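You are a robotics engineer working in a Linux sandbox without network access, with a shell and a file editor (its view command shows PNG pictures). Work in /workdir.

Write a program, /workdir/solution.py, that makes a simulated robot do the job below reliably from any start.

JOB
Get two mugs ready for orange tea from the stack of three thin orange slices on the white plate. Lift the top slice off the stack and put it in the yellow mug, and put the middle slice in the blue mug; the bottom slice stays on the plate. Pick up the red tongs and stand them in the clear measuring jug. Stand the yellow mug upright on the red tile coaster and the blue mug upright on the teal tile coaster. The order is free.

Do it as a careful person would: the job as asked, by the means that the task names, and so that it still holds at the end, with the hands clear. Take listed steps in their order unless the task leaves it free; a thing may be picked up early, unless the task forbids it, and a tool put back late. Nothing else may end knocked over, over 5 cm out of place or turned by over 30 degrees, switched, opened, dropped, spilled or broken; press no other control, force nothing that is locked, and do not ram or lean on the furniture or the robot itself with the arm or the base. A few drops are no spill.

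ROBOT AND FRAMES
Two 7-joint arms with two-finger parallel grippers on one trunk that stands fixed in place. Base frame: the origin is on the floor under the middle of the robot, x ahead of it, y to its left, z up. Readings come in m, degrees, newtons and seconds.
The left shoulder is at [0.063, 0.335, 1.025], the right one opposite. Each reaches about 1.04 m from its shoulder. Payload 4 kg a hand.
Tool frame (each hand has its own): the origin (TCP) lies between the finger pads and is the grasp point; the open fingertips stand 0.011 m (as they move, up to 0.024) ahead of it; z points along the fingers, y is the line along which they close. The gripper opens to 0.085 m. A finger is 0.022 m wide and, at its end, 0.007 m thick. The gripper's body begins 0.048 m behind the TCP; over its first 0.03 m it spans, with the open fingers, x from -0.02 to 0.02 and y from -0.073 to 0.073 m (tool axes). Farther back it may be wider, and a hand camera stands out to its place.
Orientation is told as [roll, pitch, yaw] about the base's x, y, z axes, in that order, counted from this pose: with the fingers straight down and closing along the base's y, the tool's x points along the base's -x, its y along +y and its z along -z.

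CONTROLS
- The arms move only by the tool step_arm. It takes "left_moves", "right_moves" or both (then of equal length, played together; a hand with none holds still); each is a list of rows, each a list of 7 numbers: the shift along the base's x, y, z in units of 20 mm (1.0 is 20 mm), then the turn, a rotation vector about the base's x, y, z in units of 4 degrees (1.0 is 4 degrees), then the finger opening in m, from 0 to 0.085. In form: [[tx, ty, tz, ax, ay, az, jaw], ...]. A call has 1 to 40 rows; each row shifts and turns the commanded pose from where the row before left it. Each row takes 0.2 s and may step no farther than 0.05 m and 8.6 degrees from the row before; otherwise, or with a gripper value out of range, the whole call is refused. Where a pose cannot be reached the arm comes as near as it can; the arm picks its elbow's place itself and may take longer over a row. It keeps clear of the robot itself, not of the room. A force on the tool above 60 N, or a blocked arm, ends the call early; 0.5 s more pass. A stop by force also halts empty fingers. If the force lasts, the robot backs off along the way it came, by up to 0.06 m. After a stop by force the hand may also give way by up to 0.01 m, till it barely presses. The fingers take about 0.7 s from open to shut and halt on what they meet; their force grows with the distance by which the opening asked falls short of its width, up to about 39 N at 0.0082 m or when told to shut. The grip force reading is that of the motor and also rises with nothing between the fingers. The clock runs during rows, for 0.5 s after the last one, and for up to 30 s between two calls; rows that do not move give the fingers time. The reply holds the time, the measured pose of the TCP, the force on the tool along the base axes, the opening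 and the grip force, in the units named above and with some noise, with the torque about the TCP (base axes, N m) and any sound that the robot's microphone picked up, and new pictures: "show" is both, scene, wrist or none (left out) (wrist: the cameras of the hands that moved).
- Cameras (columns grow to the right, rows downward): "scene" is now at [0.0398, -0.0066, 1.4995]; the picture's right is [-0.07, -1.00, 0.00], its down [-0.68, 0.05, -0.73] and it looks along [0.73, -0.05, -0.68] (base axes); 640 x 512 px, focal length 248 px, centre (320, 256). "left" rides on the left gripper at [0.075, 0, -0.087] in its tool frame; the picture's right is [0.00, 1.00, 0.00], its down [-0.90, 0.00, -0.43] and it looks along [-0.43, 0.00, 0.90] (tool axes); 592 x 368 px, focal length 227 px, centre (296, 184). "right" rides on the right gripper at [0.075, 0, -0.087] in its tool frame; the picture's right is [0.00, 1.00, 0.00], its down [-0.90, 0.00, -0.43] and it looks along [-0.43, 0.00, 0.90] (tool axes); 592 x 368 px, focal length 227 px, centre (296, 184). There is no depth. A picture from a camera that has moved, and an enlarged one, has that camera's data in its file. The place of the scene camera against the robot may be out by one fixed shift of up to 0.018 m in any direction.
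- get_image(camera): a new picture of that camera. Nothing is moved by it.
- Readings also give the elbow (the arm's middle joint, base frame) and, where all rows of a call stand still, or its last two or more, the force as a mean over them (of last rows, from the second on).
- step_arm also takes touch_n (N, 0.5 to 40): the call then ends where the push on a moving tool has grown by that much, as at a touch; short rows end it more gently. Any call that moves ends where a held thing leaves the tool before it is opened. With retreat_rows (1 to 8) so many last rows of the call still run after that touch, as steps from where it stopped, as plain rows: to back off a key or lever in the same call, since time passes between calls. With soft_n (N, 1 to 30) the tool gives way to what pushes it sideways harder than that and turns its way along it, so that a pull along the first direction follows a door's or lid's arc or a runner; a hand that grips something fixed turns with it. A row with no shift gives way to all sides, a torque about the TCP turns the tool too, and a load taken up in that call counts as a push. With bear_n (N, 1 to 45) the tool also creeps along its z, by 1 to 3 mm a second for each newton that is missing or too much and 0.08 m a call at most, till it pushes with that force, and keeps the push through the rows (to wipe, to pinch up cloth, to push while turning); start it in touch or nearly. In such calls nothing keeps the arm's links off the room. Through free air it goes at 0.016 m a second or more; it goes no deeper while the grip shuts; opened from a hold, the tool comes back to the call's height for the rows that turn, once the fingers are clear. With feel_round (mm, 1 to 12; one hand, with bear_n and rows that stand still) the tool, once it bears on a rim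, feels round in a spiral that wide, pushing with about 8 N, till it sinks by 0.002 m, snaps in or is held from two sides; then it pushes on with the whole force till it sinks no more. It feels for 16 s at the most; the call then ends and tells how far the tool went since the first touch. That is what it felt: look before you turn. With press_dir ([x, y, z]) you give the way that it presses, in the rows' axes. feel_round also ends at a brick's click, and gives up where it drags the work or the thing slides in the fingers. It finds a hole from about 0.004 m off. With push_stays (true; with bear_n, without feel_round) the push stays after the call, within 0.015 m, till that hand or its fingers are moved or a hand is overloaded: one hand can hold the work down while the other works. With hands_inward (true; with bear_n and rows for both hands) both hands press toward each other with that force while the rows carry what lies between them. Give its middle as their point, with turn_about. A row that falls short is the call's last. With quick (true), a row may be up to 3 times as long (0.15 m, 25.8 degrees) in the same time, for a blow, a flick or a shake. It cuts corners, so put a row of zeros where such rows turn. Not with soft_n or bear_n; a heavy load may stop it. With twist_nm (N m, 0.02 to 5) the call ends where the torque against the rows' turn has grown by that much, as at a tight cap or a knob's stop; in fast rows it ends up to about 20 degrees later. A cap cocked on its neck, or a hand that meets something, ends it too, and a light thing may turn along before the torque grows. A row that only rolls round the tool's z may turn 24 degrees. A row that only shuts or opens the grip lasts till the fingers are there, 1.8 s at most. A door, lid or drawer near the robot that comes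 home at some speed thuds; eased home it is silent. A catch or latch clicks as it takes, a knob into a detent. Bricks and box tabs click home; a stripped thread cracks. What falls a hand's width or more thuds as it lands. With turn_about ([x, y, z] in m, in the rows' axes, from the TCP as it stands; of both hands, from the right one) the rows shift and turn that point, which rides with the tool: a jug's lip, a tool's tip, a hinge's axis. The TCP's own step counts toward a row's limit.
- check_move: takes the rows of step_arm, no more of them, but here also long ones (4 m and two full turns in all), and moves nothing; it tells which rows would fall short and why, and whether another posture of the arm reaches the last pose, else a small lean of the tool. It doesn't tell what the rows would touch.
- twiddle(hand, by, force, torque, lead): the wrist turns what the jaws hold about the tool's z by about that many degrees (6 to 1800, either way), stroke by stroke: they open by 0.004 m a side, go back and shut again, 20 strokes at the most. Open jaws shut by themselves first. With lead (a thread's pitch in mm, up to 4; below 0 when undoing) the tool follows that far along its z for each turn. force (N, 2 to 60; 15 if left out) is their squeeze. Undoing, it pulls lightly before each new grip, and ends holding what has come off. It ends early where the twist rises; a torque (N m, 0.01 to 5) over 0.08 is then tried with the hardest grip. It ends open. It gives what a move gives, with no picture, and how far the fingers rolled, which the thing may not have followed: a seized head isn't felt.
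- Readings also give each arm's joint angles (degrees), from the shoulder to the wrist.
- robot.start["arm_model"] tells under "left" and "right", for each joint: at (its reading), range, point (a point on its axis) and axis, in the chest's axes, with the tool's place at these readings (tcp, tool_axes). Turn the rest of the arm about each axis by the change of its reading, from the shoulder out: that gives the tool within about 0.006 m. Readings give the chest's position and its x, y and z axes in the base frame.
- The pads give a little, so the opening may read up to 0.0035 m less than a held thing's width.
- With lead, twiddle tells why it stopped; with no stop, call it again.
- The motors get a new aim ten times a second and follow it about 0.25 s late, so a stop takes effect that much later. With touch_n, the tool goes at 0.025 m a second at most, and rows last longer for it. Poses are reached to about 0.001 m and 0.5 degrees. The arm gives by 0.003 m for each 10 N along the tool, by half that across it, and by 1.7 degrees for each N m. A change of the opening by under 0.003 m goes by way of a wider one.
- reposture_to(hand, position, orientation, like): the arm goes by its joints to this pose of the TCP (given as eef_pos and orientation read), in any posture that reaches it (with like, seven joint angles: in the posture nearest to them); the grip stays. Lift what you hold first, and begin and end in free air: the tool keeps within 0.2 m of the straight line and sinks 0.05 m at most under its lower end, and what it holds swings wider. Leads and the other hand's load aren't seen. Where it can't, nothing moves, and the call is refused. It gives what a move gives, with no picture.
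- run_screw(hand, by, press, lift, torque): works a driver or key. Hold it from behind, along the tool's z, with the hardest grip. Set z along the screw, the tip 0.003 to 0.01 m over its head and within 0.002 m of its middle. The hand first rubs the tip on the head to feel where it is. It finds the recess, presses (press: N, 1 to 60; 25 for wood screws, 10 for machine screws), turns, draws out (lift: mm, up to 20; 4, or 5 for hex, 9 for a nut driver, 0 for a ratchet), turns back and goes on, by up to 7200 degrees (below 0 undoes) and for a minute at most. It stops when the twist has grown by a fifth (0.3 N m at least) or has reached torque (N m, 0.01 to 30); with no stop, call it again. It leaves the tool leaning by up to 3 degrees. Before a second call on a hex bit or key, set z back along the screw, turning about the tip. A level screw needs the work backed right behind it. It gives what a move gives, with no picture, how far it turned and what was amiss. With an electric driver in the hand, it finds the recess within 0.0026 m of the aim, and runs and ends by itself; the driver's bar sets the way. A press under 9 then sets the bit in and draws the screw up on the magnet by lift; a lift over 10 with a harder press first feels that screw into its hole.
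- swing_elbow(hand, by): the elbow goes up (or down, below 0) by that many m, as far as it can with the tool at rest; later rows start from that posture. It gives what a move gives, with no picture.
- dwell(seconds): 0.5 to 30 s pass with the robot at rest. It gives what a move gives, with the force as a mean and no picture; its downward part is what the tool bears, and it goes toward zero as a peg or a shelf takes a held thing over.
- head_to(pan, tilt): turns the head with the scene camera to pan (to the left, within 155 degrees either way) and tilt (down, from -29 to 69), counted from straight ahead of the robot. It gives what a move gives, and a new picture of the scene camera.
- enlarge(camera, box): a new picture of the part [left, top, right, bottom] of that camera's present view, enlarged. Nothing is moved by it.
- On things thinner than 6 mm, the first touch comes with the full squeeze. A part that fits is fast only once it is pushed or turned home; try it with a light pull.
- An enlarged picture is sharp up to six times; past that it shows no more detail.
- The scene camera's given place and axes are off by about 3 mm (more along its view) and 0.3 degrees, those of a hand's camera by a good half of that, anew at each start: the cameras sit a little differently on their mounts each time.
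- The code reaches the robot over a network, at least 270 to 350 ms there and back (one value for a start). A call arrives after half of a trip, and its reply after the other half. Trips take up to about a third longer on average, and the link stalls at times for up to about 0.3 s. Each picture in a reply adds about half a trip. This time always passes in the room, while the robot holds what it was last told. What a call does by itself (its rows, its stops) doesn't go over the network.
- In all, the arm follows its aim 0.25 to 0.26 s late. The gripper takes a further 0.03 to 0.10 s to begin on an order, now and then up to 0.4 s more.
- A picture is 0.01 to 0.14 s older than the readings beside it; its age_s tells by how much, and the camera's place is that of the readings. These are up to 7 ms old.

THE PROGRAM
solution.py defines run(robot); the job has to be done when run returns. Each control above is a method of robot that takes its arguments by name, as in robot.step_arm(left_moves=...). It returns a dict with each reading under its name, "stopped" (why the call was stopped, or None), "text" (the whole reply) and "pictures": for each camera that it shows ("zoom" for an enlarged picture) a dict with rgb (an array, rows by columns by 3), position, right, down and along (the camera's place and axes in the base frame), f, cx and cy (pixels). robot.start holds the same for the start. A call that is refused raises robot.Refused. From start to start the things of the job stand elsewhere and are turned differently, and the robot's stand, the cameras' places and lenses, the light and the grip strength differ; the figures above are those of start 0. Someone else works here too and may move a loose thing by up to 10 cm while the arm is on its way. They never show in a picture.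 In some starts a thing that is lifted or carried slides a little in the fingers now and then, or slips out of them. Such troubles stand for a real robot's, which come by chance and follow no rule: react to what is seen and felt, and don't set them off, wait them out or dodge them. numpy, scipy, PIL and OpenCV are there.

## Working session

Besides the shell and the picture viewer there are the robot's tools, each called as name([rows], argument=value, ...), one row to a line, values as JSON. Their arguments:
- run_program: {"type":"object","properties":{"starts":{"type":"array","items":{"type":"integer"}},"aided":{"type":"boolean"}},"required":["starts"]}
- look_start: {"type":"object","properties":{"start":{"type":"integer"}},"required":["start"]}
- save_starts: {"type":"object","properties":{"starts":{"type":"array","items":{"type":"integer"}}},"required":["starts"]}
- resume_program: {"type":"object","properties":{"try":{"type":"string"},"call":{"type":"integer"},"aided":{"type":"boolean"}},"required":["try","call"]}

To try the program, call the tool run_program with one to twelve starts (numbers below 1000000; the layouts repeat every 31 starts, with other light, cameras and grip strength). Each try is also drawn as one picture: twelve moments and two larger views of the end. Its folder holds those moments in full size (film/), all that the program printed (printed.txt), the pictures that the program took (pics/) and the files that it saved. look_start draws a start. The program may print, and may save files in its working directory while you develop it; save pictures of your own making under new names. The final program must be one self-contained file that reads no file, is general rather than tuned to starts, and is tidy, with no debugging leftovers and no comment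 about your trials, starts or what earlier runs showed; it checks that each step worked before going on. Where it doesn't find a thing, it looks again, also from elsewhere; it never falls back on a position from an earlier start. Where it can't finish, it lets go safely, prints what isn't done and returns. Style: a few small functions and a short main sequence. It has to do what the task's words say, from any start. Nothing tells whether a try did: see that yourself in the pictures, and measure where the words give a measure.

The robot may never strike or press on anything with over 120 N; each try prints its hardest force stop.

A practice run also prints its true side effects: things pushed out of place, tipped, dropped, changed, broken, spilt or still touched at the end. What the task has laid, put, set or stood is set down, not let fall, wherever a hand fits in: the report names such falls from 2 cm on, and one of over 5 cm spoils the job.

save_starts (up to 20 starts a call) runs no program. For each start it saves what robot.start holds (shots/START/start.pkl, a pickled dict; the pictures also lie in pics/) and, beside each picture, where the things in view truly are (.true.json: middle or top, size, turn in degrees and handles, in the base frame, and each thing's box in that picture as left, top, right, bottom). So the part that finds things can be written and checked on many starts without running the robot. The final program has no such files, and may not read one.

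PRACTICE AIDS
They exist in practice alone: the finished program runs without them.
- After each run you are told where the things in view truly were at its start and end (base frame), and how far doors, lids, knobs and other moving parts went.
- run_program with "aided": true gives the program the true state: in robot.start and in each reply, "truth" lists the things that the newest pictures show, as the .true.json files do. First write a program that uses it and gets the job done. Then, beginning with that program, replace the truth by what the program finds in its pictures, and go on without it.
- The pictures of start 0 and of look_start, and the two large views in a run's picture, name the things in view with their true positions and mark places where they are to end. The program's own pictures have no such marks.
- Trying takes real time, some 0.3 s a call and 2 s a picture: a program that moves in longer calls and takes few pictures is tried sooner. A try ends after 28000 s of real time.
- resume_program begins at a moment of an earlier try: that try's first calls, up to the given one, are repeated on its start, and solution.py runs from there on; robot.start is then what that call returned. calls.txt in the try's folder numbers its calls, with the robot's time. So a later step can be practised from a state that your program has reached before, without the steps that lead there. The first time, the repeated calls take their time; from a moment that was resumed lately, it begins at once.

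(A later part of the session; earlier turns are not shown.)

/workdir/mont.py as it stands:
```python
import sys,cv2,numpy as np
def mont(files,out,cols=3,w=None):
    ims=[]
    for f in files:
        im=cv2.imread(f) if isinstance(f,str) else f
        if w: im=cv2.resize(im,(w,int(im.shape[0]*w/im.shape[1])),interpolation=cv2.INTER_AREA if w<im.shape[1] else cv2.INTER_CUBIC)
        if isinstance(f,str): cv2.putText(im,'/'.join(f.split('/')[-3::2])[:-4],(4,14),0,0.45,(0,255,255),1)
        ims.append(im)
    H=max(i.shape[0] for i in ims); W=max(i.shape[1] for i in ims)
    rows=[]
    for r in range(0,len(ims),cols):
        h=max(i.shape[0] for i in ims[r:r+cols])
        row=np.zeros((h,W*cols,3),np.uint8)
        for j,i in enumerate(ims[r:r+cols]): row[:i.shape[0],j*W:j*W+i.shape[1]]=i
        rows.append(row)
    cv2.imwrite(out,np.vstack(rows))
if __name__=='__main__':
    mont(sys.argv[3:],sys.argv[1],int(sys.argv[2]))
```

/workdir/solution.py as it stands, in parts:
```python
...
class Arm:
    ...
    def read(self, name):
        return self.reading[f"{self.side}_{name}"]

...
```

View /workdir/v/m1.png

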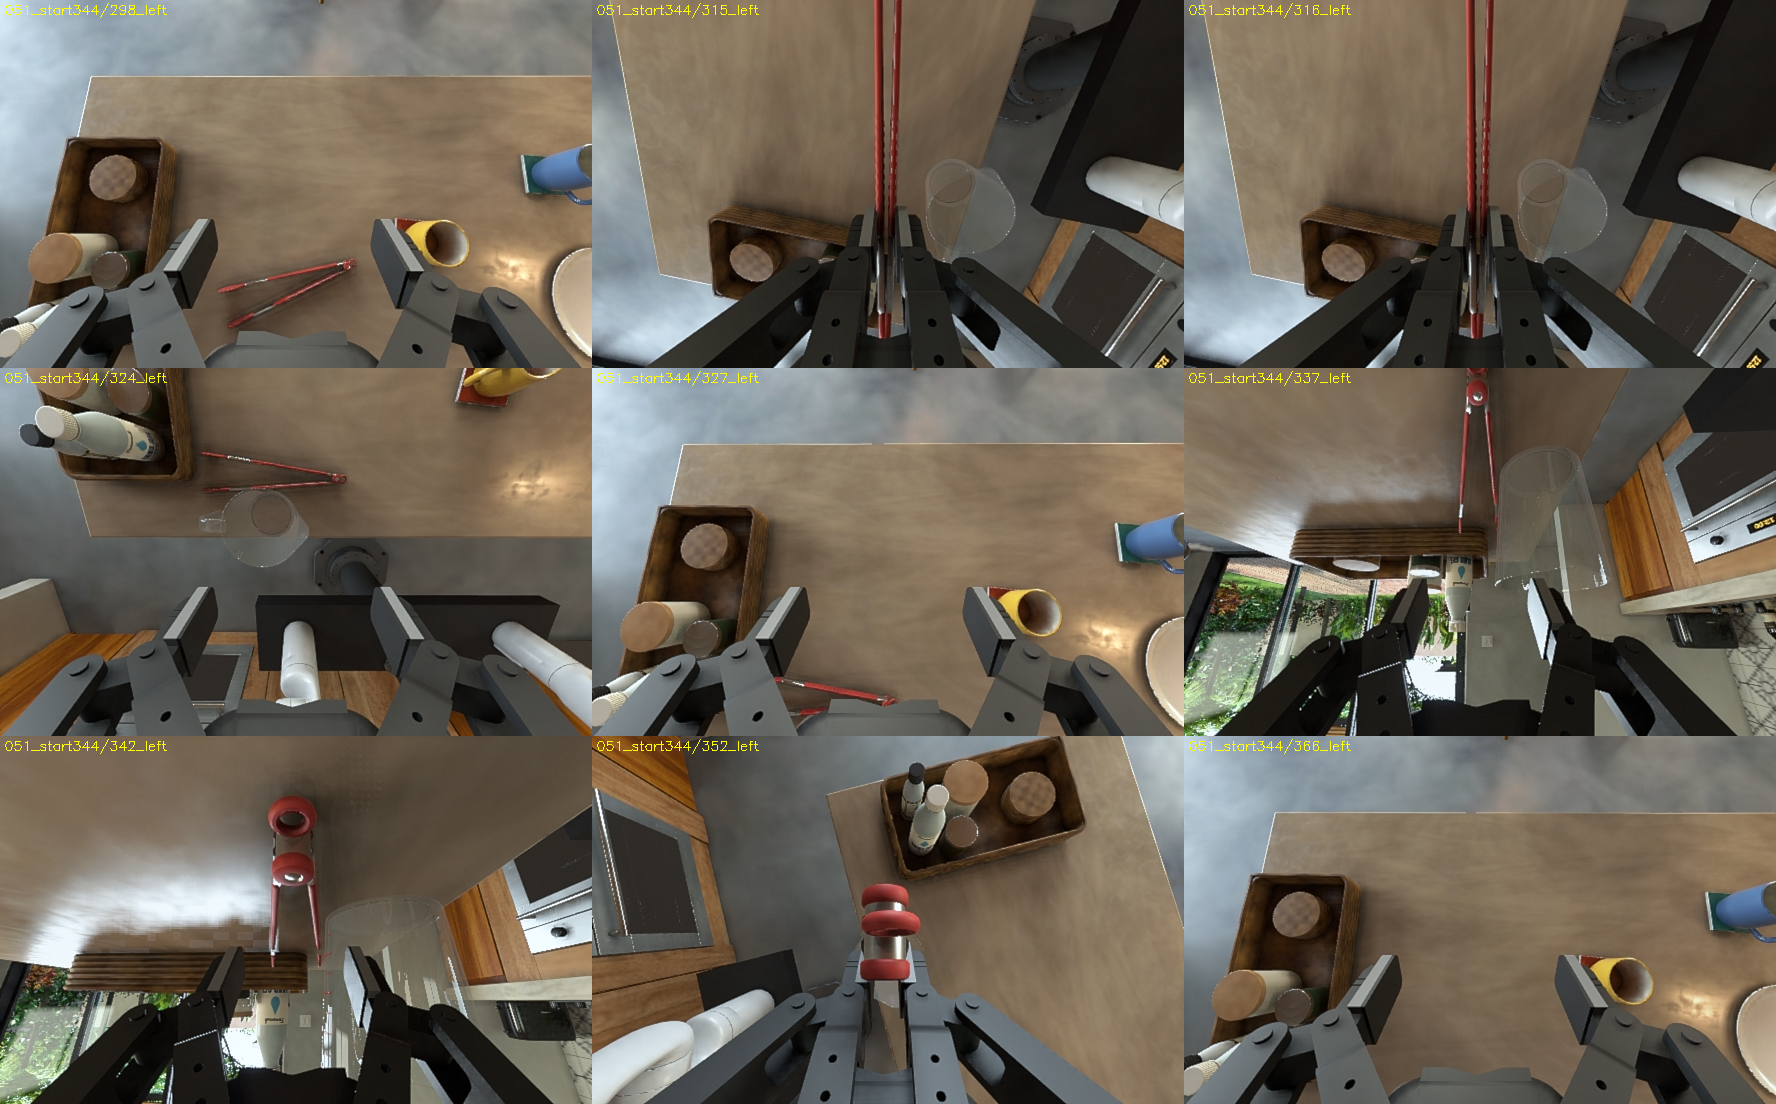

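```bash
cd /workdir && cat src/p3_job.py | head -420
```

```text
# ---------------------------------------------------------------- what is known of the counter

MUGS, COASTERS = ("yellow mug", "blue mug"), ("red coaster", "teal coaster")
NAMES = ("tray", *MUGS, *COASTERS, "stack", "stray slice", "plate", "jug", "tongs")
# The match that confirms a thing where it is expected, and the one that tells anew where it is.
ENOUGH = {"tray": (0.3, 0.4), "mug": (0.3, 0.45), "coaster": (0.01, 0.55), "stack": (0.3, 0.5), "slice": (0.25, 0.33),
          "plate": (0.25, 0.42), "jug": (0.18, 0.28), "tongs": (0.5, 0.72), "stood": (0.33, 0.33)}
ON_RIM = 0.4  # the match that tells a slice on a mug's rim from one inside it
# Where the left hand looks from (x, y, z, tilt), and the right one opposite; the second round is for doubtful cases.
ROUNDS = (((0.46, 0.34, 1.25, 8), (0.57, 0.19, 1.26, 19), (0.71, 0.26, 1.26, 38)),
          ((0.48, 0.15, 1.25, 10), (0.62, 0.46, 1.25, 27)))


class Cell:
    """The two arms, the things as they were last seen, and the mugs that have their slice."""

    def __init__(self, robot):
        self.robot, self.arms = robot, [Arm(robot, side) for side in ("left", "right")]
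        self.things, self.filled = {}, set()

    def known(self, *names):
        return {name: self.things[name] for name in names if name in self.things}

    def places(self, *names):
        return [thing.at for thing in self.known(*names).values()]

    def boxes(self, *without, **added):
        things = {**self.things, **added, "counter": Thing(np.append(WORK_MIDDLE, COUNTER))}
        return boxes_of({name: thing for name, thing in things.items() if name not in without})

    def under_mug(self, name):
        return any(apart(place, mug) < 0.03 for place in self.places(name) for mug in self.places(*MUGS))

    def stack_top(self):
        return PLATE_FLOOR + SLICE_THICK * (3 - len(self.filled))

    def find(self, name, views, near=None, within=0.14):
        """The best match for the thing of this name: near a place, or anywhere."""
        colour, _, kind = name.rpartition(" ")
        if kind == "mug":
            mug = find_mug(views, colour, near, within)
            on_tile = any(apart(mug.at, tile) < 0.05 for tile in self.places(*COASTERS))
            return find_mug(views, colour, mug.at, 0.025, TILE_HEIGHT) if on_tile else mug
        if kind == "slice":
            return self.find_stray(views, near, within)
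        views = [view.beside_mugs(self.places(*MUGS)) for view in views]
        if kind == "coaster":
            return find_coaster(views, colour, near, within)
        if kind == "stack":
            return find_slices(views, "warm", PLATE_FLOOR, self.stack_top(), boxes_of(self.known("tray")), near, within)
        if kind == "jug":
            return find_jug(views, boxes_of(self.known("tray", "plate", *MUGS, *COASTERS)), near, within)
        return find_tray(views) if kind == "tray" else {"plate": find_plate, "tongs": find_tongs}[kind](views, near, within)

    def find_on_rim(self, views, mug):
        """The best match for a slice that lies across the rim of the mug at this place."""
        rim = mug[2] - COUNTER + MUG_HEIGHT
        return find_slices(views, "orange", rim, rim + SLICE_THICK, boxes_of({}), mug, MUG_RADIUS + 0.005)

    def find_stray(self, views, near, within):
        """A single slice on a mug's rim, else the best match for one on the counter or the plate."""
        for mug in self.places(*MUGS):
            if (found := self.find_on_rim(views, mug)).match > ON_RIM:
                return found
        stack = [(pose(np.append(at[:2], COUNTER), np.eye(3)), STACK_BODY) for at in self.places("stack")]
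        views = [view.beside_mugs(self.places(*MUGS)).without(*stack) for view in views]
        return find_slices(views, "warm", PLATE_FLOOR, 0.02, boxes_of(self.known("tray")), near, within)

    def follow(self, name, views):
        """The best match round a thing's last place. A good one right there wins; for a coaster, a glimpse does.
        The stack keeps its place while that is filled, so that a stray slice beside it is not taken for it."""
        near, (confirming, telling) = self.things[name].at, ENOUGH[name.split()[-1]]
        if name == "stack" and warm_share(views, face := np.append(near[:2], COUNTER + self.stack_top())) > 0.75:
            return Thing(face, match=1.0)
        close = self.find(name, views, near, 0.012)
        stays = close.match > (confirming if name in COASTERS else telling) and apart(close.at, near) < 0.012
        return close if stays else self.find(name, views, near)

    def notice(self, name, found):
        """Takes in a sighting. Tells whether it shows the thing."""
        confirming, telling = ENOUGH[name.split()[-1]]
        if found.match > telling:
            self.things[name] = found
        return name in self.things and found.match > confirming and apart(found.at, self.things[name].at) < 0.02

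    def tour(self, stations):
        """Takes the hands, as mirror images, to these stations and then to rest. Gives their views."""
        for arm in self.arms:
            arm.unwind(arm.front, FRONT_JOINTS)
        stops, views = [FRONT, *(pose(station[:3], aimed(0, station[3])) for station in stations), REST], []
        for start, goal in zip(stops, stops[1:]):
            poses = np.concatenate([track([start, goal], 0.04), goal[None]])
            reading = self.robot.step_arm(left_moves=rows_through(poses, OPEN).tolist(),
                                          right_moves=rows_through(MIRROR @ poses @ MIRROR, OPEN).tolist(),
                                          show="none" if goal is REST else "wrist")
            if reading["stopped"]:
                raise Trouble(f"the arms were stopped: {reading['stopped']}")
            if goal is not REST:
                views += [arm.view(reading) for arm in self.arms]
        for arm in self.arms:
            arm.aim = arm.rest
        return views

    def survey(self, thorough=False):
        """Finds all things afresh from above, and from further places if asked or if one is missing."""
        views, missing = self.tour(ROUNDS[0]), NAMES
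        self.things.pop("perhaps jug", None)
        if not thorough:
            missing = self.recognise(views)
        if set(missing) - {"stray slice"}:
            missing = self.recognise(views + self.tour(ROUNDS[1]))
        for name in missing:
            if not (name in COASTERS and self.under_mug(name)):
                self.things.pop(name, None)

    def recognise(self, views):
        """Looks for each thing where it was, then anywhere. Tells which are missing."""
        missing = [name for name in NAMES if not (name in self.things and self.notice(name, self.follow(name, views))
                                                  or self.notice(name, self.find(name, views)))]
        self.things.pop("tongs stood", None)
        if "jug" not in missing and ("tongs" in missing or self.things["tongs"].match < 0.85):
            if self.notice("tongs stood", find_stood_tongs(views, self.things["jug"])):
                self.things.pop("tongs", None)
                return set(missing) - {"tongs"}
        return missing

    def head_view(self, place):
        """An enlarged picture of the head camera round this place."""
        whole = View(self.robot.start["pictures"]["scene"], cast=0.0)
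        middle, size = whole.pixels(place + 0.07 * UP), whole.free.shape[::-1]
        box = np.rint(np.clip([middle - (100, 80), middle + (100, 80)], 0, size)).astype(int)
        return View(self.robot.enlarge(camera="scene", box=box.ravel().tolist())["pictures"]["zoom"], cast=0.0)

    def glance(self, view, wanted, held=None):
        """Corrects the places of the wanted thing and of those that this view looks down on. Tells whether it shows the first.
        One view shows the clear jug only faintly, so the hand also keeps away from where it may have been moved to."""
        seen = {}
        for name, known in self.known(*NAMES[1:]).items():
            steep = apart(view.eye, known.at) < 1.7 * (view.eye[2] - COUNTER)
            if name == wanted or name != held and steep and view.sample(np.ones_like(view.free), known.at[None])[0]:
                found = self.follow(name, [view])
                found = found if name == "tongs" else replace(found, turn=known.turn)
                seen[name] = self.notice(name, found)
                if name == "jug" and not seen[name] and not held and found.match > ENOUGH[name][0]:
                    self.things["perhaps jug"] = found
        return seen[wanted]


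# ---------------------------------------------------------------- the errands

@dataclass
class Grasps:
    """Ways to take a thing: the hand's pose, the thing's frame, the opening beforehand and a cost, for each."""
    poses: np.ndarray
    frames: np.ndarray
    jaws: np.ndarray
    costs: np.ndarray


def fingertip_depth(rotation, jaw):
    """How far the lowest corner of the fingers lies under the TCP."""
    x, y, z = np.moveaxis(rotation[..., 2, :], -1, 0)
    return abs(x) * 0.011 + abs(y) * (jaw / 2 + 0.007) - z * finger_reach(jaw)


class Errand:
    """Bringing one thing, the load, to another, the goal. A subclass tells how it is taken and how it is put."""
    body: np.ndarray  # the load as balls
    parting: float  # the opening that lets it go
    lift: float  # how far it goes straight up when taken
    entry: float  # how far it comes straight down when put
    sight: float  # how far before the goal the hand stops for a look
    change = 30  # by how many degrees a grasp should differ from one that failed

    def __init__(self, cell, load, goal, words):
        self.cell, self.load, self.goal, self.words = cell, load, goal, words
        self.tries, self.tried = 0, []

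    def ready(self):
        return self.load in self.cell.things and self.goal in self.cell.things

    def standoff(self, poses):
        return backed(poses, 0.06)

    def retreat(self, poses):
        return self.standoff(poses)

    def opened(self, poses, jaw):
        return poses

    def put_costs(self, arm, start, held):
        """The hand's poses at the goal for each way of holding the load, and their costs when coming from start."""
        targets, costs = self.targets()
        boxes = self.boxes_at_goal()
        places = targets @ np.linalg.inv(held)[..., None, :, :]
        costs = costs + cost_of(margins(carried(raised(targets, self.entry), self.body), self.body[:, 3], boxes))
        for poses, share in ((places, 1), (raised(places, self.entry), 0.5), (aloft(self.retreat(places)), 0.5)):
            costs = costs + share * arm.cost(poses, hand_body(self.parting), boxes)
        start = start[..., None, :, :]
        wrist_midway = arm.limits(blend(start, places, 0.5))[0][..., -5:]
        return places, costs + cost_of(wrist_midway) + angle_between(start, places) / 200

    def plan(self, arm, keep=None):
        """The cost, pose, opening and hold of this arm's best grasp. It keeps to the turn of a given pose if it can."""
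        grasps, boxes = self.grasps(), self.boxes_at_load()
        hands = np.array([hand_body(jaw) for jaw in grasps.jaws])[:, None]
        standoffs = self.standoff(grasps.poses)
        poses = [self.opened(grasps.poses, grasps.jaws), raised(grasps.poses, self.lift), standoffs, aloft(standoffs)]
        costs = grasps.costs + arm.cost(np.stack(poses, 1), hands, boxes) @ (1, 0.5, 0.3, 0.3)
        costs += sum(ramp(-angle_between(tried, grasps.poses), -self.change, -10) for tried in self.tried)
        if keep is not None:
            costs += ramp(angle_between(keep, grasps.poses), 0, 10)
        few = np.argsort(costs)[:50]
        held = np.linalg.inv(grasps.poses[few]) @ grasps.frames[few]
        costs = costs[few] + self.put_costs(arm, grasps.poses[few], held)[1].min(1)
        best = np.argmin(costs)
        return costs[best], grasps.poses[few[best]], grasps.jaws[few[best]], held[best]

    def possible(self):
        return any(self.plan(arm)[0] < BARRED / 2 for arm in self.cell.arms)

    def adopt(self, plan):
        cost, self.grasp, self.arm.jaw, self.held = plan
        if cost >= BARRED / 2:
            raise Trouble(f"there is no way to take the {self.load} to the {self.goal}")

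    def grasp_stands(self):
        """Takes a look and plans anew. Tells whether the grasp stays about as it was."""
        before, self.view = self.grasp, self.arm.look()
        self.seen = self.cell.glance(self.view, self.load)
        self.adopt(self.plan(self.arm, keep=before))
        return apart(spot(self.grasp), spot(before)) < 0.012 and angle_between(before, self.grasp) < 5

    def approach(self):
        """Brings the better arm high over the load and lets it down before it, with a look from both places."""
        self.arm, plan = min(((arm, self.plan(arm)) for arm in self.cell.arms), key=lambda choice: choice[1][0])
        self.adopt(plan)
        self.arm.unwind(self.arm.rest, REST_JOINTS)
        for _ in range(4):
            self.arm.travel(aloft(self.standoff(self.grasp)), self.cell.boxes())
            self.arm.raise_elbow()
            if self.grasp_stands():
                if self.arm.feel(self.standoff(self.grasp), 4, 0.005):
                    raise Trouble(f"something is in the way to the {self.load}")
                if self.grasp_stands() and self.seen:
                    return
                self.arm.move(aloft(self.arm.aim))
        raise Trouble(f"the hand camera does not find the {self.load}")

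    def hold(self, held):
        """Notes how the load sits in the hand."""
        self.held, self.arm.load = held, np.c_[carried(held, self.body), self.body[:, 3]]

    def check_hold(self):
        if not self.arm.holds():
            raise Trouble(f"the hand has lost the {self.load}")

    def best_place(self):
        places, costs = self.put_costs(self.arm, self.arm.aim, self.held)
        if costs.min() >= BARRED / 2:
            raise Trouble(f"there is no way to the {self.goal}")
        return places[np.argmin(costs)]

    def hover(self):
        """Brings the load over the goal. Tells the hand's pose for putting it."""
        place = self.best_place()
        self.arm.travel(raised(place, self.entry), self.cell.boxes(self.load))
        return place

    def deliver(self):
        """Carries the load toward the goal, and hovers over it once a look has shown that it is still there."""
        arm = self.arm
        for _ in range(4):
            place, before = self.best_place(), self.cell.things[self.goal]
            way = track([arm.aim, *arm.route(raised(place, self.entry), self.cell.boxes(self.load))], 0.022)
            far = np.flatnonzero(apart(spot(way), spot(place)) > self.sight)
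            if len(far):
                arm.move(*way[:far[-1] + 1], step=0.023)
            self.check_hold()
            self.cell.glance(arm.look(), self.goal, held=self.load)
            if apart(self.cell.things[self.goal].at, before.at) < 0.02:
                return self.hover()
        raise Trouble(f"the {self.goal} does not stay in one place")

    def carry_out(self):
        """Makes one try. Tells whether all of its steps went well."""
        self.tries += 1
        try:
            self.approach()
            self.take()
            self.hold(self.held)
            self.arm.move(raised(self.arm.aim, self.lift), step=0.008)
            self.check_hold()
            self.put(self.deliver())
            return True
        except (Trouble, self.cell.robot.Refused) as trouble:
            print(f"Trouble: {trouble}.")
            self.tried.append(self.grasp)
            with suppress(Trouble):
                self.give_up()
            return False
        finally:
            self.arm.jaw, self.arm.load = OPEN, self.arm.load[:0]
            with suppress(Trouble):
                self.arm.move(aloft(self.arm.aim))
            with suppress(Trouble):
                self.arm.travel(self.arm.rest, self.cell.boxes())

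    def let_go(self):
        self.arm.grip(self.parting)
        self.arm.load = self.arm.load[:0]
        self.arm.move(self.retreat(self.arm.aim), step=0.01)

    def give_up(self):
        """Takes what is still in the hand back to where it came from, and frees the hand."""
        arm = self.arm
        if arm.holds():
            with suppress(Trouble):
                arm.travel(raised(self.grasp, self.lift), self.cell.boxes(self.load))
            arm.feel(raised(arm.aim, spot(self.grasp)[2] - spot(arm.aim)[2] - 0.01), 3)
        if len(arm.load) or spot(arm.aim)[2] < COUNTER + MUG_HEIGHT:
            self.let_go()


class SliceErrand(Errand):
    """The slice on top of the stack, or one that has strayed from it, into a mug."""
    body, parting, sight, lift, entry = SLICE_BODY, 0.08, 0.09, 0.025, 0.02
    change = 60
    pinched = False  # whether the fingers have been round a slice
    squeeze = 0.0565  # the opening that holds a slice without crushing it
    PINCH_DEPTH = 0.0062

    def done(self):
        return self.goal in self.cell.filled

    def ready(self):
        self.load = "stray slice" if "stray slice" in self.cell.things else "stack"
        return super().ready() and self.cell.filled >= set(MUGS[:MUGS.index(self.goal)])

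    def standoff(self, poses):
        """Higher up, with the camera where the fingers were."""
        return shifted(poses, 0.075 * UP - (poses[..., :3, :3] @ CAMERA) * (1, 1, 0))

    def pinch(self, face, rotation, jaw=2 * SLICE_RADIUS, depth=PINCH_DEPTH):
        """The hand's pose with its fingertips this far under a slice's face."""
        corner = rotation[..., 2] * finger_reach(jaw) - rotation[..., 0] * 0.008 * (rotation[..., 2, 0, None] > 0.05)
        return pose(face - corner * (1, 1, 0) + (fingertip_depth(rotation, jaw) - depth)[..., None] * UP, rotation)

    def on_mug(self):
        return self.cell.things[self.load].at[2] > COUNTER + MUG_HEIGHT

    def opened(self, poses, jaw):
        """Beside a stray slice, the open fingers go down to the counter."""
        return poses if self.load == "stack" or self.on_mug() else raised(poses, -0.02)

    def grasps(self):
        """A stray slice may lean on the stack or on the plate's rim: the fingers close across that slope."""
        azimuth, tilt = cases(range(-180, 180, 15), (0, 10, 20, 30))
        face, costs = self.cell.things[self.load].at, tilt / 40
        for support, reach, weight in (("stack", 0.075, 6), ("plate", PLATE_RADIUS + 0.04, 1.5)):
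            for place in self.cell.places(support):
                if self.load != "stack" and apart(face, place) < reach:
                    costs = costs + weight * np.sin(np.radians(azimuth - bearing(face - place))) ** 2
        poses = self.pinch(face, aimed(azimuth, tilt))
        return Grasps(poses, pose(face, turned(UP, azimuth)), np.full(len(tilt), self.parting), costs)

    def boxes_at_load(self):
        return self.cell.boxes("stack", "stray slice", "plate", "counter")

    def boxes_at_goal(self):
        return self.cell.boxes(self.load)

    def targets(self):
        azimuth, lean = cases(range(-180, 180, 15), (0, 8, 16, 24))
        height = MUG_HEIGHT + SLICE_THICK + 0.005 + SLICE_RADIUS * np.sin(np.radians(lean))
        return pose(self.cell.things[self.goal].at + height[:, None] * UP, turned(UP, azimuth) @ turned(-LEFT, lean)), lean / 60

    def feel_top(self, foot, rotation):
        """The height of the slice's face over its foot, felt with shut fingers."""
        arm, above = self.arm, self.pinch(foot, rotation, 0.0, -0.045)
        arm.jaw = 0.0
        arm.move(raised(above, 0.05), above)
        arm.feel(self.pinch(foot, rotation, 0.0, 0.002), 2.5, step=0.002)
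        top = spot(arm.measured())[2] - fingertip_depth(rotation, 0.0) - foot[2] + 0.0005
        arm.move(raised(arm.aim, 0.008))
        return top

    def lower_fingers(self, face, rotation, depth):
        """Lets the open fingers down beside the slice. Where they touch down, they rise by what they gain in shutting."""
        arm, lowest = self.arm, self.pinch(face, rotation, depth=depth)
        arm.grip(self.parting)
        if arm.feel(raised(lowest, 0.003), 2.5, step=0.002) or arm.feel(lowest, 2.5, step=0.002):
            if spot(arm.aim)[2] - fingertip_depth(rotation, self.parting) > face[2] - 0.003:
                raise Trouble("a finger came down on the slice")
            arm.move(raised(arm.aim, fingertip_depth(rotation, self.squeeze) - fingertip_depth(rotation, self.parting)))

    def foot(self):
        """The place under the slice's middle, on the counter or on a mug's rim."""
        face = self.cell.things[self.load].at
        if self.load == "stack":
            points = disc(face, 0.05)
            face = np.average(points, 0, self.view.sample(self.view.tint("warm"), points))
        return face - SLICE_THICK * UP if self.on_mug() else np.append(face[:2], COUNTER)

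    def take(self):
        arm, rotation, foot = self.arm, self.grasp[:3, :3], self.foot()
        top = self.feel_top(foot, rotation)
        if top < SLICE_THICK / 2 or self.load == "stack" and abs(top - self.cell.stack_top()) > SLICE_THICK / 2:
            raise Trouble(f"the {self.load} is not as high as it should be")
        perched = self.on_mug() or any(apart(foot, stack) < 0.027 for stack in self.cell.places("stack"))
        self.lower_fingers(foot + top * UP, rotation, self.PINCH_DEPTH if perched else top + 0.01)
        self.grasp, self.pinched = arm.aim, True
        for _ in range(2):
            arm.grip(self.squeeze + 0.01)
            arm.grip(self.squeeze)
            if 1.2 < arm.read("gripper_force") < 8:
                return
        self.squeeze -= 0.0003
        raise Trouble("the slice is not between the fingers")
```

```bash
cd /workdir && sed -n 421,800p src/p3_job.py
```

```text
    def put(self, place):
        arm = self.arm
        arm.move(place, step=0.008)
        if rim_match(arm.look(), self.cell.things[self.goal]) < 0.15:
            arm.move(raised(place, self.entry))
            raise Trouble(f"the {self.goal} is not under the slice")
        self.let_go()
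        if not self.look_inside():
            raise Trouble(f"the slice is not in the {self.goal}")

    def look_inside(self):
        """Tells, from above the mug, whether the slice lies in it, and notes it if so."""
        view, mug = self.arm.look(), self.cell.things[self.goal]
        orange = ruddiness(view, mug) > (0.42 if self.goal == "yellow mug" else 0.25)
        if orange and self.cell.find_on_rim([view], mug.at).match < ON_RIM:
            self.cell.filled.add(self.goal)
            self.cell.things.pop("stray slice", None)
        return self.done()

    def give_up(self):
        """A slice that was lost on the way may have fallen into its mug."""
        lost = self.pinched and not self.arm.holds()
        super().give_up()
        if lost:
            self.arm.travel(self.retreat(self.best_place()), self.cell.boxes())
            self.look_inside()


class MugErrand(Errand):
    """A mug, held by its wall, onto a coaster."""
    body, parting, sight, lift, entry = MUG_BODY, OPEN, 0.14, 0.04, 0.032

    def done(self):
        places = self.cell.places(self.load, self.goal)
        return len(places) == 2 and apart(*places) < 0.015

    def grasps(self):
        azimuth, tilt = cases(range(-180, 180, 12), (25, 35, 45, 54, 62, 70, 77))
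        mug, lean = self.cell.things[self.load], np.radians(tilt)
        under_rim = ((0.039 - MUG_RADIUS * np.sin(lean)) / np.cos(lean)).clip(0.012)
        poses = pose(mug.at + (MUG_HEIGHT - under_rim)[:, None] * UP, aimed(azimuth, tilt))
        frames = np.broadcast_to(pose(mug.at, turned(UP, mug.turn)), poses.shape)
        return Grasps(poses, frames, np.full(len(tilt), OPEN), abs(tilt - 40) / 60)

    def boxes_at_load(self):
        return self.cell.boxes(self.load, handle=self.cell.things[self.load])

    def boxes_at_goal(self):
        return self.cell.boxes(self.load, self.goal)

    def targets(self):
        """The coaster's middle, or a little short of it where the arm barely reaches."""
        short, turn = cases((0, 0.006), range(0, 360, 12))
        return pose(self.cell.things[self.goal].at + TILE_HEIGHT * UP - short[:, None] * AHEAD, turned(UP, turn)), 30 * short

    def take(self):
        arm = self.arm
        arm.move(self.standoff(self.grasp))
        touched = arm.feel(backed(self.grasp, 0.04), 4, 0.005) or arm.feel(self.grasp, 4, 0.005)
        if touched and np.linalg.norm(spot(arm.aim) - spot(self.grasp)) > 0.008:
            raise Trouble(f"a finger met the {self.load}")
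        if abs(arm.grip(0.0) - 2 * MUG_RADIUS) > 0.005:
            raise Trouble(f"the {self.load} is not between the fingers")

    def check_hold(self):
        """A mug that has slid down in the fingers would knock against the coaster."""
        super().check_hold()
        if mug_sag(self.arm.look(), self.load.split()[0], spot(self.arm.measured() @ self.held)) > 0.014:
            raise Trouble(f"the {self.load} has slid down in the fingers")

    def deliver(self):
        """At full stretch the arm sinks under a mug. That will do if the mug is over its coaster by then."""
        try:
            return super().deliver()
        except Trouble:
            foot = spot(self.arm.aim @ self.held)
            if not self.arm.holds() or apart(foot, self.cell.things[self.goal].at) > 0.013:
                raise
            return raised(self.arm.aim, COUNTER + TILE_HEIGHT - foot[2])

    def put(self, place):
        if not self.arm.feel(raised(place, -0.015), 4):
            raise Trouble(f"the {self.load} finds nothing to rest on")
        frame = self.arm.aim @ self.held
        self.cell.things[self.load] = Thing(spot(frame), bearing(frame[:3, 0]))
        self.let_go()


class RelayErrand(MugErrand):
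    """A mug to a free place in the middle of the counter, where both arms reach it."""
    MIDDLE = np.array([0.62, 0.0, COUNTER])

    def done(self):
        return apart(self.cell.things[self.load].at, self.MIDDLE) < 0.2

    def targets(self):
        x, y, turn = cases(np.linspace(-0.1, 0.1, 5), np.linspace(-0.15, 0.15, 7), range(0, 360, 30))
        feet = self.MIDDLE + np.c_[x, y, 0 * x]
        crowding = cost_of((gaps(feet, self.cell.boxes(self.load, "counter")) - 0.085) / 0.06)
        return pose(feet, turned(UP, turn)), crowding + 3 * apart(feet, self.MIDDLE)

    def deliver(self):
        place = self.hover()
        self.check_hold()
        return place


class TongsErrand(Errand):
    """The tongs, pinched shut near one end, on their other end into the jug."""
    body, parting, sight, lift, entry = TONGS_BODY, OPEN, 0.12, 0.04, 0.178
    match = 0.0  # how well the held tongs matched at the last look
    PIVOT = np.array([0.0, 0.0, 0.018])  # where the fingertips hold them, in the tool's axes

    def done(self):
        return "tongs stood" in self.cell.things

    def standoff(self, poses):
        return raised(backed(poses, 0.07), 0.02)

    def retreat(self, poses):
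        return backed(poses, 0.13)

    def opened(self, poses, jaw):
        """Grasp poses raised by as much as the open fingers reach lower than the shut ones."""
        return raised(poses, (fingertip_depth(poses[..., :3, :3], jaw) - fingertip_depth(poses[..., :3, :3], 0.014)).clip(0))

    def grasps(self):
        """Tongs that lie far off are taken askew; the shutting fingers turn them into line."""
        tongs = self.cell.things[self.load]
        along, pitch, side, flip, skew = cases((-0.065, -0.04, 0.025, 0.055), range(-5, 56, 10), (-1, -0.5, 0, 0.5, 1),
                                               (0, 180), range(-40, 41, 20))
        tips_down, gap = along < 0, 2 * tongs_half_gap(along)
        width = (gap + 0.04 * abs(np.sin(np.radians(skew)))) / np.cos(np.radians(skew))
        azimuth, roll = tongs.turn + skew + 180 * ~tips_down, side * np.degrees(np.arcsin(0.013 / (gap + 0.01)))
        rotation = turned(heading(azimuth), roll) @ aimed(azimuth, pitch) @ turned(UP, flip)
        height = fingertip_depth(rotation, 0.014) + 0.004
        pinched = tongs.at + TONGS_AXIS * UP + along[:, None] * heading(tongs.turn)
        lower_end = pinched + abs(np.where(tips_down, TONGS_TIP, TONGS_HINGE) - along)[:, None] * heading(azimuth)
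        poses = pose(pinched + rotation[..., 2] * ((height - TONGS_AXIS) / rotation[..., 2, 2])[:, None], rotation)
        frames = pose(lower_end, turned(heading(azimuth), roll) @ turned(UP, azimuth))
        others = boxes_of(self.cell.known("tray", "plate", "jug", *MUGS, *COASTERS))
        swing = abs(skew) / 5 + cost_of(margins(carried(frames, self.body), self.body[:, 3], others)) + BARRED * (width > 0.072)
        costs = (roll / 12) ** 2 + (along / 0.07) ** 2 + abs(pitch - 25) / 60 + 1.0 * ~tips_down + swing * (skew != 0)
        return Grasps(poses, frames, (width + 0.033).clip(max=OPEN), costs)

    def boxes_at_load(self):
        return self.cell.boxes(self.load, spine=self.cell.things[self.load])

    def boxes_at_goal(self):
        return self.cell.boxes(self.load)

    def targets(self):
        """Aslant, their foot beyond the jug's middle: so they go in even if they sag in the fingers.
        They are tipped past upright only where the wrist allows nothing else."""
        (azimuth, side), jug = cases(range(0, 360, 15), (1, -1)), self.cell.things[self.goal]
        outward = side[:, None] * heading(azimuth)
        feet = jug.at + JUG_FLOOR * UP + 0.018 * outward
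        toward_spout = ramp(outward @ heading(jug.turn), 0.6, 0.9)
        return pose(feet, turned(UP, azimuth) @ turned(LEFT, 90 - 17 * side)), toward_spout + 5 * (side < 0)

    def take(self):
        arm, tongs, start = self.arm, self.cell.things[self.load], self.opened(self.grasp, self.arm.jaw)
        arm.move(raised(start, 0.035))
        offset, match = fit_tongs(arm.look(), pose(tongs.at + TONGS_AXIS * UP, turned(UP, tongs.turn)), 1)
        if offset > 0.025 or match < 0.1:
            raise Trouble("the tongs are not under the fingers")
        if arm.feel(start, 4, 0.005) and spot(arm.aim)[2] > spot(start)[2] + 0.008:
            raise Trouble("a finger came down on the tongs")
        jaws, self.match = np.linspace(arm.jaw, 0.014, 6)[1:], 0.0
        arm.send(shifted(self.opened(np.stack([self.grasp] * 5), jaws), spot(arm.aim) - spot(start)), jaws)
        if not 0.007 < arm.grip(0.0) < 0.022:
            raise Trouble("the tongs are not between the fingers")

    def check_hold(self):
        """Allows for tongs that have swung down in the fingers; ones that stand out too far would knock against the jug."""
        super().check_hold()
        tips_down = (self.grasp @ self.held)[:3, 0] @ heading(self.cell.things[self.load].turn) > 0
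        middle = pose(-TONGS_TIP * AHEAD, np.eye(3)) if tips_down else pose(TONGS_HINGE * AHEAD, turned(UP, 180))
        view, swings = self.arm.look(), np.arange(0, 61, 4)
        turns = turned(self.held[:3, 1], swings)
        holds = pose(self.PIVOT - turns @ self.PIVOT, turns) @ self.held
        offsets, matches = np.transpose([fit_tongs(view, self.arm.measured() @ held @ middle, 0) for held in holds])
        best = 0 if matches[0] > self.match - 0.3 else np.argmax(matches - swings / 300)
        if offsets[best] > 0.018 or matches[best] < self.match - 0.3:
            raise Trouble("the tongs do not sit in the hand as planned")
        self.match = matches[best]
        self.hold(holds[best])

    def deliver(self):
        super().deliver()
        self.check_hold()
        return self.hover()

    def put(self, place):
        """The hand hides the jug from its own camera here, so the head has the last look at it."""
        arm, jug = self.arm, self.cell.things[self.goal]
        sighted = self.cell.find(self.goal, [self.cell.head_view(jug.at)], jug.at)
        if sighted.match > ENOUGH["jug"][0] and apart(sighted.at, jug.at) > 0.04:
            raise Trouble("the jug is not under the tongs")
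        touched = arm.feel(raised(place, -0.027), 3, 0.005)
        if not touched or spot(arm.aim)[2] > spot(place)[2] + 0.018:
            arm.move(raised(place, self.entry))
            raise Trouble("the tongs do not come down on the jug's floor")
        arm.send(np.stack([arm.aim] * 8), np.linspace(0.018, 0.06, 8))
        self.cell.things["tongs stood"] = jug
        del self.cell.things[self.load]
        self.let_go()


def next_errand(errands):
    """The first errand that can be done; one that keeps failing is put off, and in the end left."""
    left = [errand for errand in errands if not errand.done() and errand.ready() and errand.tries < 10]
    return min(left, key=lambda errand: errand.tries // 5, default=None)


def attend(cell, errand):
    """Tries the errand and surveys the outcome. Where no arm can do it, its mug is first brought nearer."""
    for mug in {errand.load, errand.goal} & set(MUGS):
        relay = RelayErrand(cell, mug, "counter's middle", f"the {mug} within reach")
        if not relay.done() and not errand.possible():
            cell.survey(thorough=not relay.carry_out())
    if errand.ready():
        cell.survey(thorough=not errand.carry_out())


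def run(robot):
    cell = Cell(robot)
    slices = [SliceErrand(cell, "stack", mug, f"a slice in the {mug}") for mug in MUGS]
    mugs = [MugErrand(cell, mug, coaster, f"the {mug} on the {coaster}") for mug, coaster in zip(MUGS, COASTERS)]
    tongs = TongsErrand(cell, "tongs", "jug", "the tongs in the jug")
    try:
        cell.survey()
        mugs.sort(key=lambda errand: -sum(place[0] for place in cell.places(errand.goal)))
        while errand := next_errand([*slices, *mugs, tongs]):
            attend(cell, errand)
    except (Trouble, robot.Refused) as trouble:
        print(f"Giving up: {trouble}.")
    print("Not done:", ", ".join(errand.words for errand in (*slices, *mugs, tongs) if not errand.done()) or "nothing")
```

```bash
cd /workdir && sed -n 1,60p solution.py; grep -n -i -E "truth|open\(|pickle|imwrite|debug|trial|start [0-9]|sleep|TODO|print\(" solution.py; python -m pyflakes solution.py 2>&1 | head; python - <<'EOF'
import ast,re
s=open('/workdir/solution.py').read(); t=ast.parse(s)
names=[n.name for n in ast.walk(t) if isinstance(n,(ast.FunctionDef,ast.ClassDef))]
for n in t.body:
    if isinstance(n,ast.Assign):
        names+=[x.id for tg in n.targets for x in ast.walk(tg) if isinstance(x,ast.Name)]
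    if isinstance(n,(ast.Import,ast.ImportFrom)): names+=[a.asname or a.name for a in n.names]
print('unused:',[n for n in set(names) if len(re.findall(r'\b'+n+r'\b',s))<2])
print(max(len(l) for l in s.splitlines()))
EOF
R=runs/051_start336/pics; Q=runs/051_start338/pics; python mont.py v/m2.png 3 $R/060_right.png $R/078_right.png $R/085_right.png $R/103_right.png $Q/162_left.png $Q/165_left.png $Q/191_left.png $Q/196_left.png $Q/207_left.png
```

```text
"""Orange tea: a slice into each mug, the mugs onto their coasters, the tongs into the jug.

The hand cameras survey the counter. Then one errand at a time is planned and carried out by sight and touch, and a
new survey tells what is left to do. The main sequence is `run`, at the end.
"""
from contextlib import suppress
from copy import copy
from dataclasses import dataclass, replace
from itertools import product

import cv2
import numpy as np
from scipy.ndimage import map_coordinates
from scipy.optimize import minimize
from scipy.spatial.transform import Rotation

# Sizes in m. Heights of things are counted from the counter top.
COUNTER = 0.875
WORK_MIDDLE, WORK_HALF = np.array([0.73, 0.0]), np.array([0.36, 0.72])
MUG_RADIUS, MUG_HEIGHT = 0.039, 0.090
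JUG_RADIUS, JUG_HEIGHT, JUG_FLOOR = 0.0585, 0.145, 0.007
SLICE_RADIUS, SLICE_THICK = 0.030, 0.008
PLATE_RADIUS, PLATE_HEIGHT, PLATE_FLOOR = 0.110, 0.017, 0.005
TILE_HALF, TILE_HEIGHT = 0.044, 0.008
TRAY_LENGTH, TRAY_WIDTH = 0.39, 0.21
TONGS_HINGE, TONGS_TIP, TONGS_AXIS = -0.147, 0.132, 0.012  # the ends, counted from the middle; the height when lying
BARE_FROM, BARE_TO = 0.034, 0.079  # the stretch of the tongs' arms that is not red
UPPER_ARM, FOREARM, HAND, OPEN = 0.4209, 0.3146, 0.3096, 0.085
CAMERA = np.array([0.075, 0.0, -0.087])  # the hand camera's place in the tool's axes
AHEAD, LEFT, UP = np.eye(3)
BARRED = 100.0  # the cost of a pose that touches something or is out of reach


class Trouble(Exception):
    """A step cannot go on as planned."""


@dataclass
class Thing:
    """Something found: its place, its turn in degrees, and how well it matched."""
    at: np.ndarray
    turn: float = 0.0
    match: float = 0.0


# ---------------------------------------------------------------- geometry; all of it takes arrays of cases

def heading(degrees):
    """Level unit vectors that point at these angles."""
    angle = np.radians(degrees)
    return np.stack([np.cos(angle), np.sin(angle), np.zeros_like(angle)], -1)


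def bearing(vector):
    return np.degrees(np.arctan2(vector[..., 1], vector[..., 0]))


def apart(a, b):
    """Distance seen from above."""
    return np.hypot(a[..., 0] - b[..., 0], a[..., 1] - b[..., 1])
1077:            print(f"Trouble: {trouble}.")
1437:        print(f"Giving up: {trouble}.")
1438:    print("Not done:", ", ".join(errand.words for errand in (*slices, *mugs, tongs) if not errand.done()) or "nothing")
python3.13: No module named pyflakes
unused: ['__post_init__']
128
```

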